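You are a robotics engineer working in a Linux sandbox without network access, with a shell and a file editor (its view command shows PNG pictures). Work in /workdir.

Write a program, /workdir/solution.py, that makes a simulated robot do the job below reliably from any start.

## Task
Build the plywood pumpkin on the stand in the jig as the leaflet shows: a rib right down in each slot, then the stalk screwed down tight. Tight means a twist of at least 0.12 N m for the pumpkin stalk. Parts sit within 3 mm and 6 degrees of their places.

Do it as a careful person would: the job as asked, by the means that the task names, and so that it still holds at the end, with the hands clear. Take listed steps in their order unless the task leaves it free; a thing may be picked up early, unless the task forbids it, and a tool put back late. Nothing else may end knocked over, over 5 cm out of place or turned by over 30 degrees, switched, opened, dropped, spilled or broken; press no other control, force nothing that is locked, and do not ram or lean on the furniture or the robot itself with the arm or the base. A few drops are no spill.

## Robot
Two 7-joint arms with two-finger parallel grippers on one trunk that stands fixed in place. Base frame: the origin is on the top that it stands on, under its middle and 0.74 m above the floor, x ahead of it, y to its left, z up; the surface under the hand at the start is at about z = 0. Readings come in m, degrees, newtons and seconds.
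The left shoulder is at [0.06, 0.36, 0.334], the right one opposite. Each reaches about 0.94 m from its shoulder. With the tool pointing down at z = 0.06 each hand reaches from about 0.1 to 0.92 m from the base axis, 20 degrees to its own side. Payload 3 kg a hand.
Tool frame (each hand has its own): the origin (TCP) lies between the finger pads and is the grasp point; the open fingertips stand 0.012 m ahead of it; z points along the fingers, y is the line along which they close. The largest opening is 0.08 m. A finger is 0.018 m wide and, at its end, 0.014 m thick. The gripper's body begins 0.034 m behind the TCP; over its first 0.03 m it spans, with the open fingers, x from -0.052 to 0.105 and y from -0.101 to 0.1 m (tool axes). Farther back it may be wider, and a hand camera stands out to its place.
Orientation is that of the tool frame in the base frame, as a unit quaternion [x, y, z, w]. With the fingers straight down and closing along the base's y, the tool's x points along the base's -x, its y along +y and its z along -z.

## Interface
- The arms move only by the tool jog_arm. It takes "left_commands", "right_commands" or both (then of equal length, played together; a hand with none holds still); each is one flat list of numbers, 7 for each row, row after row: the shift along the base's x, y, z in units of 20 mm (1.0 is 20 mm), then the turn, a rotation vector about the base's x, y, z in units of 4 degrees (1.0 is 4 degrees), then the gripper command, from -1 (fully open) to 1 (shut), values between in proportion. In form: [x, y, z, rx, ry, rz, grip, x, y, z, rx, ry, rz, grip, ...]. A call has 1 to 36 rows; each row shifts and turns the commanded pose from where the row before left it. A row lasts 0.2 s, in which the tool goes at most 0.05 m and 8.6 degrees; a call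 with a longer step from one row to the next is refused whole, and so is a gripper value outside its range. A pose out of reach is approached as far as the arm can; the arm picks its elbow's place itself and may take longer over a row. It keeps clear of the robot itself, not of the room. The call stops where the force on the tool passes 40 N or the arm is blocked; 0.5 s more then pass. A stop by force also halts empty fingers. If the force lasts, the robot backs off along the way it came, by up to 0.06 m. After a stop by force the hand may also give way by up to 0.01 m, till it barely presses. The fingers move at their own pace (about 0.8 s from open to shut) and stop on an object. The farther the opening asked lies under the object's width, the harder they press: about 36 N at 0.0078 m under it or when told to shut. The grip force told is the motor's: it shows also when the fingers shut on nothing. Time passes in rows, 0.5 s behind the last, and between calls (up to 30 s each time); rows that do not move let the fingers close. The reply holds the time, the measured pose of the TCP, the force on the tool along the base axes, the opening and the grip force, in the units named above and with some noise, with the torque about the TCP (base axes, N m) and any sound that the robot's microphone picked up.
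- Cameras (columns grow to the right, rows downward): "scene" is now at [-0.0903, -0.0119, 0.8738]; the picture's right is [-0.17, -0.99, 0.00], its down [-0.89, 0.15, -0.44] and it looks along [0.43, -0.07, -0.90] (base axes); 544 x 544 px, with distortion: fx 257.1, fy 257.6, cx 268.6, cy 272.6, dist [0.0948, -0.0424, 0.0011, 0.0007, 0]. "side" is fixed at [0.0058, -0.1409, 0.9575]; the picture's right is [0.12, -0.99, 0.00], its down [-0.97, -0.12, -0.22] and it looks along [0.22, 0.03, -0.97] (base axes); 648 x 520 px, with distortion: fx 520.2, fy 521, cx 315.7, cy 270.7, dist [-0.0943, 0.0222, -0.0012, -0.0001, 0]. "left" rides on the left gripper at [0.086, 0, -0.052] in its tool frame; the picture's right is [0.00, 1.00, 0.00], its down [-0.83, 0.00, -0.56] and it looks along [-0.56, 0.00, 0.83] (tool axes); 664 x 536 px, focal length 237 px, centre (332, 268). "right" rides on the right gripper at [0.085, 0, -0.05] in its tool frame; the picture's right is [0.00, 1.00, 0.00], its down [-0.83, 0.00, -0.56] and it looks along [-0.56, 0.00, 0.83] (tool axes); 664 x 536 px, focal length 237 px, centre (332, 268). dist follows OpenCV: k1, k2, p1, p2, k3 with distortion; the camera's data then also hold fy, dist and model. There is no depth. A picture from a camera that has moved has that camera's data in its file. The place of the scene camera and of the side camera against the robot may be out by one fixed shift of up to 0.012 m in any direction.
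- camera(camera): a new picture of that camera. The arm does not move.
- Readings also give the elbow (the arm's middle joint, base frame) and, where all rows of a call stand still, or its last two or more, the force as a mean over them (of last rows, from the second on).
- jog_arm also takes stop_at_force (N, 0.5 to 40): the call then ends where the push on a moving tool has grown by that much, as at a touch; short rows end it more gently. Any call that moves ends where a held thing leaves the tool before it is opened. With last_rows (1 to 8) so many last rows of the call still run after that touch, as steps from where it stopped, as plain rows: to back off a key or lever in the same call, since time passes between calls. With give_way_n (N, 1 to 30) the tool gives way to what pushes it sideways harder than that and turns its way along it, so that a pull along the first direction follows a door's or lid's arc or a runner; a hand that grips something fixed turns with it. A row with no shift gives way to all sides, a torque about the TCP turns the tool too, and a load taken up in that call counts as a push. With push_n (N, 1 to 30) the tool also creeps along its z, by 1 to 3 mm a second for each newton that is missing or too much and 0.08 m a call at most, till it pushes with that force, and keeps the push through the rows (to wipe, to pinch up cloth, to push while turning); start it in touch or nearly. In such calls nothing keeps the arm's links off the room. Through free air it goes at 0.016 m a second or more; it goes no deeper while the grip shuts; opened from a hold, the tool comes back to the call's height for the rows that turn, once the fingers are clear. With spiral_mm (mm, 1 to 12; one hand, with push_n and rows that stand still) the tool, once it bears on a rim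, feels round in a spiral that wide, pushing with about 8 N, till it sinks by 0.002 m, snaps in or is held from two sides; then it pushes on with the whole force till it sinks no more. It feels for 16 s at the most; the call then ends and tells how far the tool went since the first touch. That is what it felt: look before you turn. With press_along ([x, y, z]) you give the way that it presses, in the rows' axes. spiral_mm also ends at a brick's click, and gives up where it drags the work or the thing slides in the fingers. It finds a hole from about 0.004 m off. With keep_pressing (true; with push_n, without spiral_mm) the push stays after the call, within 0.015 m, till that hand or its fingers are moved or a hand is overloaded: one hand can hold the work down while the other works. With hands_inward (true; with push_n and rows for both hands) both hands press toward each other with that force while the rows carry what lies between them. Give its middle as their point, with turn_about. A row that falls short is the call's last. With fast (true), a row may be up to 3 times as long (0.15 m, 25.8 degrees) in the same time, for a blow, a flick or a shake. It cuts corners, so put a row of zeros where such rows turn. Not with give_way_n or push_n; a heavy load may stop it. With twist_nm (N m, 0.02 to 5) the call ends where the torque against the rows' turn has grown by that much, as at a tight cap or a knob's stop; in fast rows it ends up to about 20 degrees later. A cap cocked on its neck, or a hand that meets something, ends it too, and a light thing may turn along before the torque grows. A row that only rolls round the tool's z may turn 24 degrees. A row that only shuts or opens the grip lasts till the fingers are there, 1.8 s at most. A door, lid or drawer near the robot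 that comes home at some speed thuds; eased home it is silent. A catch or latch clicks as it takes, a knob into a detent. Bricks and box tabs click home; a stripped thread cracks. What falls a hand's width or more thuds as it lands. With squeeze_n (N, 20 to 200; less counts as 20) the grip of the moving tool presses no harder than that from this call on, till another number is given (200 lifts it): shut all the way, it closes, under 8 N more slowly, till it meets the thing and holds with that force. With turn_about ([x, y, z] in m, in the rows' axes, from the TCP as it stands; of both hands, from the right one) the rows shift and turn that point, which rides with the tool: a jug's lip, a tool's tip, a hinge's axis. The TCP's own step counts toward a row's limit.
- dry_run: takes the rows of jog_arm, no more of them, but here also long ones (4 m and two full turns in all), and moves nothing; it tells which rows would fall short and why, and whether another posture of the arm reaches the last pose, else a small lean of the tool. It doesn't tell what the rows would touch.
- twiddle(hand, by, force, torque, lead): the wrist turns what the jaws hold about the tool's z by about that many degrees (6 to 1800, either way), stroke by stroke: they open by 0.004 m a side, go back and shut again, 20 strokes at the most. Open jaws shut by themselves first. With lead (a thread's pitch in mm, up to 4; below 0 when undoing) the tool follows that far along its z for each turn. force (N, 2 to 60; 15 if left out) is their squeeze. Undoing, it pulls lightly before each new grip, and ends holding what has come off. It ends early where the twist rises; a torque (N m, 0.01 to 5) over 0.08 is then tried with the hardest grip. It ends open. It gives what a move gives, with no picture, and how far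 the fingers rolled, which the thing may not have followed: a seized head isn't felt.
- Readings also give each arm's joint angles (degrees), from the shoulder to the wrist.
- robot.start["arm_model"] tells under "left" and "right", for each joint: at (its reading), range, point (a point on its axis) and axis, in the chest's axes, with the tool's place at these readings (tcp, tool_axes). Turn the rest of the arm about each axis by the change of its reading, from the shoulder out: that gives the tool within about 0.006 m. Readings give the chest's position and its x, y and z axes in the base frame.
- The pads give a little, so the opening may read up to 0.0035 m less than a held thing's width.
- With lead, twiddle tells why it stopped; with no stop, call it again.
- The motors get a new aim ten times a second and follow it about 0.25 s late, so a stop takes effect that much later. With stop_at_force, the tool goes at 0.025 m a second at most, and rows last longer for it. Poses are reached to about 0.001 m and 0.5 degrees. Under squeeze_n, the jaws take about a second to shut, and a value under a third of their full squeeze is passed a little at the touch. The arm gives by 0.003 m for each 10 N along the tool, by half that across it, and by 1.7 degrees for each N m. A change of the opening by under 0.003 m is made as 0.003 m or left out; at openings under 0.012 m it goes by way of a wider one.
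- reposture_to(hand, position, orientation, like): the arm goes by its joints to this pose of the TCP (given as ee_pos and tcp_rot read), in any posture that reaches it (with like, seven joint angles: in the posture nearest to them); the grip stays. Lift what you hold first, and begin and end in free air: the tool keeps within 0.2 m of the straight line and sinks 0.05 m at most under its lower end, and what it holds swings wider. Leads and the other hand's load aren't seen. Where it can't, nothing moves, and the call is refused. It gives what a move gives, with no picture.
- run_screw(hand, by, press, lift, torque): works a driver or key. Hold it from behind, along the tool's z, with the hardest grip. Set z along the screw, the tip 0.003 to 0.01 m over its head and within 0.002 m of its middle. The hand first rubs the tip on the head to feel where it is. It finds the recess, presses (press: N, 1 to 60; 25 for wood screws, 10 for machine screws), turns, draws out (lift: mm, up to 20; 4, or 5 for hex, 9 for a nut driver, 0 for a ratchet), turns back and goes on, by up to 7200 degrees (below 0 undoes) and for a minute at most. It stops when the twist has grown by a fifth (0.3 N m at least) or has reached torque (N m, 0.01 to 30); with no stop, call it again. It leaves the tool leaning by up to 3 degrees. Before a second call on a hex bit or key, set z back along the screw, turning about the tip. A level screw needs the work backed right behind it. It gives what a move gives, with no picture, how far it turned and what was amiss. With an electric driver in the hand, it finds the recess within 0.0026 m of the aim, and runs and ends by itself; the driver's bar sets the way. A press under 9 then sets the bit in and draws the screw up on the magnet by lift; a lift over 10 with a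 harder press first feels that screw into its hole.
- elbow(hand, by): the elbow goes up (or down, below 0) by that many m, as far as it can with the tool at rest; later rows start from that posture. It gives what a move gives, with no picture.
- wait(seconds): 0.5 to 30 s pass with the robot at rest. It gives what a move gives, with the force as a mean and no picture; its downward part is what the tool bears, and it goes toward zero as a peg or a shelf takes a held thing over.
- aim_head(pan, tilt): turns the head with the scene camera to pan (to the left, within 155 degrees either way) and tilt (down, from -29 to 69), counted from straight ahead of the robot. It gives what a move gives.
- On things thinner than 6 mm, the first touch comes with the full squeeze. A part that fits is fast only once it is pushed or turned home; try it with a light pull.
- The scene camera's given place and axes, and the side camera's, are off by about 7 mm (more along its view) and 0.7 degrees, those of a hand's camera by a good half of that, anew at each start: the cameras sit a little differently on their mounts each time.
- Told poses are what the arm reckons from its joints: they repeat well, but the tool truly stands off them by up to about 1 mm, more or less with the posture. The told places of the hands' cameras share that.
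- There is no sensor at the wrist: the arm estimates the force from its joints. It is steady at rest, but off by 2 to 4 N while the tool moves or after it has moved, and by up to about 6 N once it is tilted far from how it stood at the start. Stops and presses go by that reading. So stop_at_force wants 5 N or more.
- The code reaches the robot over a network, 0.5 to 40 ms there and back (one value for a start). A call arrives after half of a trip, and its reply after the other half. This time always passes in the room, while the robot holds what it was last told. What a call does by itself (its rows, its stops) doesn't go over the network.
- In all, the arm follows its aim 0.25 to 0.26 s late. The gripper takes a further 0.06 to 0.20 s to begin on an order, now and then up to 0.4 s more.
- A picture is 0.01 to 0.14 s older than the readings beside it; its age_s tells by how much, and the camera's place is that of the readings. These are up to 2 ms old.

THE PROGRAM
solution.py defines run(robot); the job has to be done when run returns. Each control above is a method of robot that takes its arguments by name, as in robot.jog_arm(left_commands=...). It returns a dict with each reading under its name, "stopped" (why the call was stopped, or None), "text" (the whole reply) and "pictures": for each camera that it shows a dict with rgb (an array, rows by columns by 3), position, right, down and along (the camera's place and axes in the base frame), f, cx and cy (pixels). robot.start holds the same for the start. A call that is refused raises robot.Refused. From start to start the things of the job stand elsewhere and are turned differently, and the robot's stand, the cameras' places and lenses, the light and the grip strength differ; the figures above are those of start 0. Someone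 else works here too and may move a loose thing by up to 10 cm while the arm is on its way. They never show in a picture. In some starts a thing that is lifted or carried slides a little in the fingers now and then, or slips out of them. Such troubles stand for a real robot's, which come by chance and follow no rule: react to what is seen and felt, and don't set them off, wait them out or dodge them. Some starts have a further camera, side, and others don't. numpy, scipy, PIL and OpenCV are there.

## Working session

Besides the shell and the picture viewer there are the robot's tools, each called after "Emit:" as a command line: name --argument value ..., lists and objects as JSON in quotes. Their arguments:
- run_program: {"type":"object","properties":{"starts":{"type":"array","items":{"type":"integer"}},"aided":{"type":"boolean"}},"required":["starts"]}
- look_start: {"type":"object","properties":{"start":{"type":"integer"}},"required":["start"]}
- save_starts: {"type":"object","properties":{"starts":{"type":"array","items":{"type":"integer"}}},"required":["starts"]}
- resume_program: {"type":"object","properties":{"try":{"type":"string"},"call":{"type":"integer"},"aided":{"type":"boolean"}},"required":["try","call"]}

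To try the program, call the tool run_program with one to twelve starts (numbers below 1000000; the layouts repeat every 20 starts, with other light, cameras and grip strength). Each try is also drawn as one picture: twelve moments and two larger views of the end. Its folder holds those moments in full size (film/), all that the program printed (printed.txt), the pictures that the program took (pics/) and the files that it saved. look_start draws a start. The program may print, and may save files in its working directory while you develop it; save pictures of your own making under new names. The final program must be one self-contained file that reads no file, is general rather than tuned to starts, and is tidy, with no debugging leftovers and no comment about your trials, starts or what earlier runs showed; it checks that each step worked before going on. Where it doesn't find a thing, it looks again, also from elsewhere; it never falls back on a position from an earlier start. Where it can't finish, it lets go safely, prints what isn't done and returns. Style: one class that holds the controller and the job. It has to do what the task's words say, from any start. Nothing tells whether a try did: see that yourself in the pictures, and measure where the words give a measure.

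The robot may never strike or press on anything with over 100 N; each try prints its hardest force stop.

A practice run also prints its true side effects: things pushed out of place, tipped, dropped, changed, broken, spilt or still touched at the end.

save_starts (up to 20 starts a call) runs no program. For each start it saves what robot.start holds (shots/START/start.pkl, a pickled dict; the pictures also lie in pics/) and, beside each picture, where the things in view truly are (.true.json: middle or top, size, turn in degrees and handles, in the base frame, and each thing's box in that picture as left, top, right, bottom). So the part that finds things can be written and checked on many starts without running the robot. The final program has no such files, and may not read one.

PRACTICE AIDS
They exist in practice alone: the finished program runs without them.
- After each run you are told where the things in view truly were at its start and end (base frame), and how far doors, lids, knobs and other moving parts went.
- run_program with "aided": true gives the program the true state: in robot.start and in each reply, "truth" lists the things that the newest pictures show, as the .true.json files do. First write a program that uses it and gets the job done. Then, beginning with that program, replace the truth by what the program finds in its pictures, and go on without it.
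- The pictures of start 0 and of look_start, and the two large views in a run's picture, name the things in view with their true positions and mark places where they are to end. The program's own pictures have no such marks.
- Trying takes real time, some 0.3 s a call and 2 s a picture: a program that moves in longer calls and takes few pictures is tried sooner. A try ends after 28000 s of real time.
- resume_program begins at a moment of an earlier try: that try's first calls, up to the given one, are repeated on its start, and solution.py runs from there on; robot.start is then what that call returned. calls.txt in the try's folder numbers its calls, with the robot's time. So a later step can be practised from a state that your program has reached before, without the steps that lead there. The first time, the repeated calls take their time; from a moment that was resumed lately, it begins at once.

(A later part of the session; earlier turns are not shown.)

```bash
cd /workdir; cut -c1-210 runs/008_start19/trace.txt | grep -v ' cam$' | head -150
```

```text
1 jog t1.4 [521.    0.4 370.3] w0.0802 F[2.5, -0.8, -0.4] [] [] 
2 jog t3.9 [521.1   0.4 369.8] w0.0802 F[2.3, -0.8, 0.1] [] [] 
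3 jog t7.0 [299.7 -50.5 359.4] w0.0802 F[1.2, -0.6, 0.5] [] [] 
5 jog t11.6 [ 386.3 -175.4  200.5] w0.0802 F[0.2, 0.9, 0.5] [] [] 
7 jog t14.4 [ 368.7 -165.7  199.4] w0.0802 F[1.1, -0.6, -0.6] [] [] 
9 jog t17.1 [ 350.9 -175.2  200. ] w0.0802 F[-0.7, 0.8, 0.9] [] [] 
11 jog t19.2 [ 328.4 -192.6  200. ] w0.0802 F[0.9, -0.9, 1.0] [] [] 
    survey [-3.  -1.4 -1.8] [-0.2 -0.1 -0.1] [ 365.1 -185.9    0. ] [-0.   0.1  0.2] [0.94, 0.96, 0.98, 0.94, 0.95, 0.97, 0.98] [ 137.1 -258.9    0.4] [ -0.   -0.  -19.9]
14 jog t28.0 [ 301.7 -370.6  170.3] w0.0243 F[0.9, -0.3, 0.2] [] [] 
    pre [ 0.2 -0.3  0.1] [ 0.1  0.1 -0.2] 0.86
16 jog t29.0 [ 299.5 -372.   140.3] w0.0243 F[1.5, -0.6, 2.6] [] [] | rib [ 1  1 73] z[0.009, 0.125] y-90.0 t0
17 jog t30.7 [ 300.8 -371.5  111.6] w0.0243 F[0.7, -1.5, 2.5] ['stop_at_force'] [] | rib [ 0 -1 45] z[0.009, 0.125] y-90.0 t0
18 jog t31.6 [ 300.8 -371.5  111.6] w0.008 F[0.9, -1.4, 2.2] [] [] | rib [ 0  0 45] z[0.009, 0.125] y-90.0 t0
    grip [-0.4  0.1  0. ] [-0.3  0.   0.3] 0.9 0.92
20 jog t33.0 [ 301.  -371.1  141.9] w0.008 F[1.4, -1.3, -1.2] [] [] | rib [ 1  0 44] z[0.04, 0.156] y-90.0 t0
    held [-0.   0.2  0. ] [-0.  0. -0.] 0.91 0.85
    carry 0
22 jog t35.8 [ 320.9 -210.5  142.5] w0.008 F[0.0, -1.3, 1.8] [] [] | rib [ 1  1 45] z[0.04, 0.156] y-150.0 t1
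23 jog t36.7 [ 322.4 -209.7  130.3] w0.008 F[1.4, -1.8, 1.8] [] [] | rib [ 0  1 44] z[0.028, 0.144] y-150.0 t0
    held [-0.   1.2 -0. ] [ 0.2 -0.  -0.1] 0.68 0.38
    SLID [-0.1  1.   0.3] [ 0.1 -0.5  0. ] 0.91 0.88
    stand [0.  0.  0.4] [-0.  0.  0.] 0.89 416
    over [[-0.6, 0.2, 19.0], [-1.3, 0.2, 18.7]]
25 jog t38.2 [ 321.4 -210.7  127. ] w0.008 F[1.3, -0.2, 0.3] [] [] | rib [ 1  0 44] z[0.025, 0.141] y-150.0 t0
    held [ 0.  -0.3 -0. ] [-0.1  0.  -0.1] 0.79 0.0
    SLID [ 1.  -0.2 -1. ] [-0.1 -0.4 -0.1] 0.86 0.88
    stand [ 0.   0.1 -0.5] [ 0.  0. -0.] 0.91 412
    over [[1.7, 0.5, 15.4], [0.4, 0.5, 15.0]]
27 jog t39.7 [ 321.2 -210.8  126.2] w0.008 F[0.6, -0.7, 1.1] [] [] | rib [ 1  0 44] z[0.024, 0.141] y-150.0 t1
    held [ 0.  -0.4  0. ] [-0.1  0.   0. ] 0.72 0.56
    stand [-0.  -0.1  0.5] [-0. -0. -0.] 0.91 413
    over [[-0.1, 0.1, 14.2], [0.5, 0.2, 14.4]]
29 jog t41.2 [ 321.4 -211.1  123.6] w0.008 F[0.7, -0.6, 1.8] ['stop_at_force'] ['stopped in row 4 (left hand): the force on the tool changed by as much as was asked; the commanded pose now li'] | rib [ 1  0 44]
    gap 0.01161524625391903
30 jog t46.3 [ 319.5 -212.8  111.3] w0.008 F[0.9, -0.1, 1.6] ['push_n', 'spiral_mm'] ['the left tool went since the first touch: [-0.0017, -0.002, -0.0123]', 'stopped in row 1 (left hand): it sank and bears aga
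    SPIRAL gap -0.0006875556358566966
31 jog t47.2 [ 319.5 -212.8  111.3] w0.0239 F[1.3, -0.8, 0.4] [] [] | rib [ 2  0 44] z[0.009, 0.125] y-150.0 t0
32 jog t48.4 [ 319.2 -213.1  169.1] w0.0239 F[1.5, -1.5, -1.1] [] [] 
    stand [ 0.2 -1.1 -0.1] [ 0. -0.  0.] 0.84 451
    check 210 [ 0.2 -0.2  0.3] 0.89 86
34 dry no
35 dry no
37 jog t50.9 [ 365.8 -370.6  169.9] w0.0239 F[1.6, 0.1, 0.3] [] [] 
    pre [ 0.  -0.2  0.2] [ 0.1  0.1 -0.3] 0.94
39 jog t51.8 [ 366.  -370.8  140.5] w0.0239 F[0.2, -2.0, 0.5] [] [] | rib [13 -1 72] z[0.009, 0.125] y-90.0 t0
40 jog t53.5 [ 365.2 -371.3  112. ] w0.0239 F[2.0, -0.7, 2.6] ['stop_at_force'] [] | rib [ 8  0 44] z[0.009, 0.125] y-90.0 t0
41 jog t54.6 [ 365.2 -371.3  112.1] w0.008 F[1.9, -0.7, 2.8] [] [] | rib [ 8  0 44] z[0.009, 0.125] y-90.0 t0
    grip [-0.3  0.5  0.1] [-0.1  0.1 -0. ] 0.92 0.92
43 jog t56.0 [ 365.5 -371.7  142.1] w0.008 F[0.1, -1.8, -0.3] [] [] | rib [ 8 -1 44] z[0.04, 0.155] y-90.0 t0
    held [-0.  -0.3  0.1] [0. 0. 0.] 0.87 0.29
    SLID [-1.4 -0.3  0.8] [0.  0.1 0. ] 0.95 0.94
    carry 0
45 jog t58.6 [ 364.6 -236.4  141.7] w0.008 F[1.1, -3.0, 1.2] [] [] | rib [ 8  0 44] z[0.039, 0.155] y-90.0 t0
46 jog t59.5 [ 366.4 -238.7  131.3] w0.008 F[0.1, -0.3, 2.1] [] [] | rib [ 7  0 44] z[0.029, 0.145] y-90.0 t0
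    held [ 0.   0.3 -0. ] [ 0. -0.  0.] 0.88 0.89
    stand [-0.   0.2 -0.2] [-0.  0. -0.] 0.95 328
    over [[1.5, 1.5, 19.8], [1.5, 1.3, 19.8]]
48 jog t60.3 [ 365.1 -236.7  126.2] w0.008 F[1.8, -1.1, 1.6] [] [] | rib [ 8  0 43] z[0.024, 0.139] y-90.0 t0
    held [ 0.  -0.2  0. ] [-0.1  0.   0. ] 0.81 0.67
    stand [ 0.2 -0.2  0.2] [-0.  0.  0.] 0.93 322
    over [[-0.8, -0.1, 14.5], [-0.6, -0.3, 14.5]]
50 jog t61.2 [ 364.9 -238.   127.7] w0.008 F[2.2, -0.1, 1.0] [] [] | rib [ 8  0 44] z[0.025, 0.141] y-90.0 t0
    held [-0.  -0.1 -0. ] [-0. -0.  0.] 0.79 0.89
    stand [-0.1  0.2  0.1] [ 0. -0. -0.] 0.94 323
    over [[0.8, -0.3, 15.9], [0.9, -0.3, 15.9]]
52 jog t62.7 [ 364.5 -237.   123.2] w0.008 F[0.9, -1.6, 2.1] ['stop_at_force'] ['stopped in row 5 (left hand): the force on the tool changed by as much as was asked; the commanded pose now li'] | rib [ 8  0 45]
    gap 0.011369581678742476
53 jog t71.6 [ 366.  -239.5  113. ] w0.008 F[-1.4, -0.5, -0.1] ['push_n', 'spiral_mm'] ['the left tool went since the first touch: [0.0013, -0.0006, 0.0006]', 'stopped in row 1 (left hand): it sank and bears ag
    SPIRAL gap 0.0011350855970507084
54 jog t72.5 [ 366.9 -239.5  112.9] w0.0239 F[0.9, -0.9, -0.1] [] [] | rib [11 -1 45] z[0.009, 0.125] y-90.0 t0
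55 jog t73.6 [ 366.4 -239.2  170.2] w0.0239 F[0.2, -3.1, 0.0] [] [] 
    stand [ 0.7 -0.3  0.2] [-0.  0.  0.] 0.88 376
    check 270 [0.3 0.  0. ] 0.89 58
57 dry no
58 dry no
59 dry no
60 dry no
61 dry no
62 dry no
64 jog t76.2 [429.1  -0.3 170.4] w0.0239 F[2.7, -1.4, 0.5] [] [] 
    pre [-0.5 -0.8  0. ] [ 0.1 -0.   0.1] 0.88
66 jog t77.2 [431.1  -1.8 140.1] w0.0239 F[0.3, -0.7, 1.1] [] [] | rib [ 3 -1 73] z[0.009, 0.125] y90.0 t0
67 jog t78.9 [430.7  -1.1 112.2] w0.0239 F[0.3, -0.2, 1.3] ['stop_at_force'] [] | rib [ 2  0 45] z[0.009, 0.125] y90.0 t0
68 jog t80.0 [430.7  -1.1 112.3] w0.008 F[0.1, -1.0, 1.1] [] [] | rib [ 2  1 45] z[0.009, 0.125] y90.0 t0
    grip [-0.   0.1 -0. ] [ 0.5 -0.   0. ] 0.9 0.62
70 jog t81.2 [430.3  -0.8 141.6] w0.008 F[0.4, -0.9, -0.5] [] [] | rib [ 2  0 45] z[0.039, 0.154] y90.0 t0
    held [ 0.   0.7 -0. ] [ 0.1 -0.  -0.2] 0.9 0.62
    carry 0
72 jog t85.8 [ 408.6 -211.1  143.4] w0.008 F[1.2, -0.5, 1.3] [] [] | rib [ 2 -1 45] z[0.041, 0.156] y-29.0 t1
73 jog t86.8 [ 408.7 -211.   133.3] w0.008 F[-0.2, -1.6, 0.8] [] [] | rib [ 2  0 45] z[0.03, 0.146] y-30.0 t1
    held [-0.   0.6  0.1] [ 0.2  0.  -0.4] 0.75 0.77
    stand [-0.  -0.2 -0.5] [-0.  -0.   0.1] 0.95 151
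    over [[-0.6, 0.2, 20.7], [-0.1, 0.2, 20.8]]
75 jog t87.6 [ 408.7 -210.8  128.2] w0.008 F[0.6, -2.0, 1.3] [] [] | rib [ 1  0 45] z[0.025, 0.141] y-29.0 t0
    held [ 0.  -0.5  0. ] [-0.2  0.  -0.2] 0.81 0.85
    stand [-0.4  0.1 -0.2] [-0. -0.  0.] 0.95 152
    over [[0.5, 0.4, 15.7], [0.2, 0.1, 15.6]]
77 jog t88.4 [ 408.4 -210.4  126.7] w0.008 F[1.2, -0.5, -0.6] [] [] | rib [ 2 -1 45] z[0.024, 0.14] y-29.0 t1
    held [ 0.   0.5 -0. ] [ 0.1 -0.  -0. ] 0.8 0.69
    stand [ 0.2 -0.  -0.1] [-0.  -0.  -0.1] 0.94 196
    over [[-1.0, 0.5, 14.4], [-0.5, 0.3, 14.5]]
79 jog t90.0 [ 409.  -209.9  123.6] w0.008 F[0.6, -0.5, 0.4] ['stop_at_force'] ['stopped in row 5 (left hand): the force on the tool changed by as much as was asked; the commanded pose now li'] | rib [ 1  0 46]
    gap 0.011286959370302056
80 jog t93.2 [ 409.7 -211.   112.5] w0.008 F[-0.7, -1.7, 1.5] ['push_n', 'spiral_mm'] ['the left tool went since the first touch: [0.0007, -0.0003, -0.011]', 'stopped in row 1 (left hand): it sank and bears aga
    SPIRAL gap 0.00024775656666148685
81 jog t94.1 [ 409.7 -211.   112.4] w0.0239 F[-0.7, -2.0, 0.9] [] [] | rib [ 1 -1 45] z[0.009, 0.125] y-29.0 t0
82 jog t95.2 [ 409.4 -210.6  169.8] w0.0239 F[2.1, -0.9, 0.3] [] [] 
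    stand [-0.1 -0.3 -0. ] [ 0. -0.  0.] 0.93 334
    check 330 [ 0.1  0.3 -0.2] 0.91 118
85 jog t99.2 [365.9  -1.5 170.5] w0.0239 F[0.3, -2.0, 1.8] [] [] 
    pre [-1.  -0.5 -0.1] [ 0.1 -0.1 -0.1] 0.92
87 jog t100.2 [364.8  -2.5 139.5] w0.0239 F[0.5, 0.0, 0.8] [] [] | rib [ 4  1 72] z[0.009, 0.125] y90.0 t0
88 jog t102.0 [365.4  -1.3 112. ] w0.0239 F[0.3, -2.4, 1.0] ['stop_at_force'] [] | rib [ 2  0 45] z[0.009, 0.125] y90.0 t0
89 jog t103.1 [365.4  -1.3 112. ] w0.008 F[0.5, -2.4, 1.2] [] [] | rib [ 2  0 45] z[0.009, 0.125] y90.0 t0
    grip [-0.2 -0.2  0.2] [0.3 0.  0.1] 0.89 0.62
91 jog t104.5 [365.3  -1.1 142.1] w0.008 F[0.1, -1.5, 0.3] [] [] | rib [ 2  0 45] z[0.039, 0.155] y90.0 t0
    held [ 0.  -0.1 -0. ] [ 0.1 -0.   0.1] 0.86 0.62
    carry 0
93 jog t107.1 [ 408.7 -162.3  142. ] w0.008 F[-0.2, -1.3, -0.3] [] [] | rib [ 3  0 45] z[0.039, 0.155] y30.0 t0
94 jog t108.0 [ 408.4 -161.6  131.8] w0.008 F[0.3, -1.0, 0.1] [] [] | rib [ 2  0 45] z[0.029, 0.145] y30.0 t0
    held [ 0.   0.4 -0. ] [ 0.4 -0.  -0.1] 0.7 0.58
    stand [0.5 0.2 0.1] [-0. -0.  0.] 0.94 139
    over [[-0.2, 0.1, 19.8], [-0.5, -0.1, 19.8]]
96 jog t108.8 [ 408.4 -161.8  127.3] w0.008 F[1.5, -1.3, 1.9] [] [] | rib [ 3  0 45] z[0.025, 0.14] y30.0 t0
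    held [ 0.   1.4 -0. ] [ 0.2 -0.  -0.5] 0.77 0.23
    SLID [2.4 1.2 1.2] [-0.   0.4 -0.5] 0.94 0.85
    stand [-0.1  0.2  0. ] [-0. -0.  0.] 0.93 136
    over [[2.4, 0.4, 16.2], [2.6, 0.2, 16.3]]
98 jog t110.3 [ 406.1 -163.   126.2] w0.008 F[1.4, -0.8, 1.8] [] [] | rib [ 2  0 45] z[0.023, 0.139] y31.0 t1
    held [-0.  -0.8 -0. ] [-0.   0.   0.1] 0.91 0.92
    stand [ 0.1 -0.3  0.2] [-0. -0.  0.] 0.92 140
    over [[-0.9, -0.5, 14.9], [0.1, -0.3, 15.2]]
100 jog t111.6 [ 406.4 -163.2  124.7] w0.008 F[1.0, -1.2, 1.5] ['stop_at_force'] ['stopped in row 3 (left hand): the force on the tool changed by as much as was asked; the commanded pose now li'] | rib [ 2 -1 4
    gap 0.013411757306003465
101 jog t126.1 [ 408.  -158.7  112.4] w0.008 F[1.0, -0.4, 3.3] ['push_n', 'spiral_mm'] ['the left tool went since the first touch: [0.0014, 0.0045, -0.0127]', 'stopped in row 1 (left hand): it sank and bears ag
    SPIRAL gap 0.0010849405888570182
102 jog t127.2 [ 408.  -158.7  112.2] w0.0239 F[1.2, -0.4, 2.5] [] [] | rib [ 0  0 45] z[0.009, 0.125] y32.0 t0
103 jog t128.5 [ 407.5 -158.8  170.4] w0.0239 F[0.8, -1.3, -0.4] [] [] 
    stand [-1.3  1.3  0.1] [0.  0.  0.6] 0.9 263
    check 30 [0.2 0.5 0.1] 0.88 117
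106 jog t133.4 [299.9  -0.6 170.1] w0.0239 F[1.1, -2.2, 0.4] [] [] 
    pre [ 0.2 -0.6  0.1] [-0.   0.  -0.1] 0.96
108 jog t134.4 [299.7  -0.7 139.9] w0.0239 F[0.6, 0.7, 1.1] [] [] | rib [-2  0 73] z[0.009, 0.125] y90.0 t0
109 jog t136.1 [300.5  -0.4 112.3] w0.0239 F[0.6, -0.4, 1.7] ['stop_at_force'] [] | rib [-1  0 45] z[0.009, 0.125] y90.0 t0
110 jog t137.2 [300.6  -0.3 112.3] w0.008 F[0.7, -0.4, 1.7] [] [] | rib [-1  0 45] z[0.009, 0.125] y90.0 t0
    grip [ 0.1 -0.5 -0. ] [ 0.1 -0.  -0. ] 0.88 0.77
112 jog t138.4 [301.   -0.2 141.9] w0.008 F[0.8, 0.5, -0.7] [] [] | rib [-1  0 45] z[0.039, 0.155] y90.0 t0
    held [-0.   0.1  0. ] [-0.1  0.   0.1] 0.9 0.92
    carry 0
114 jog t140.4 [ 363.4 -137.   143.2] w0.008 F[0.3, 0.3, -0.2] [] [] | rib [-1 -1 45] z[0.04, 0.156] y91.0 t0
```

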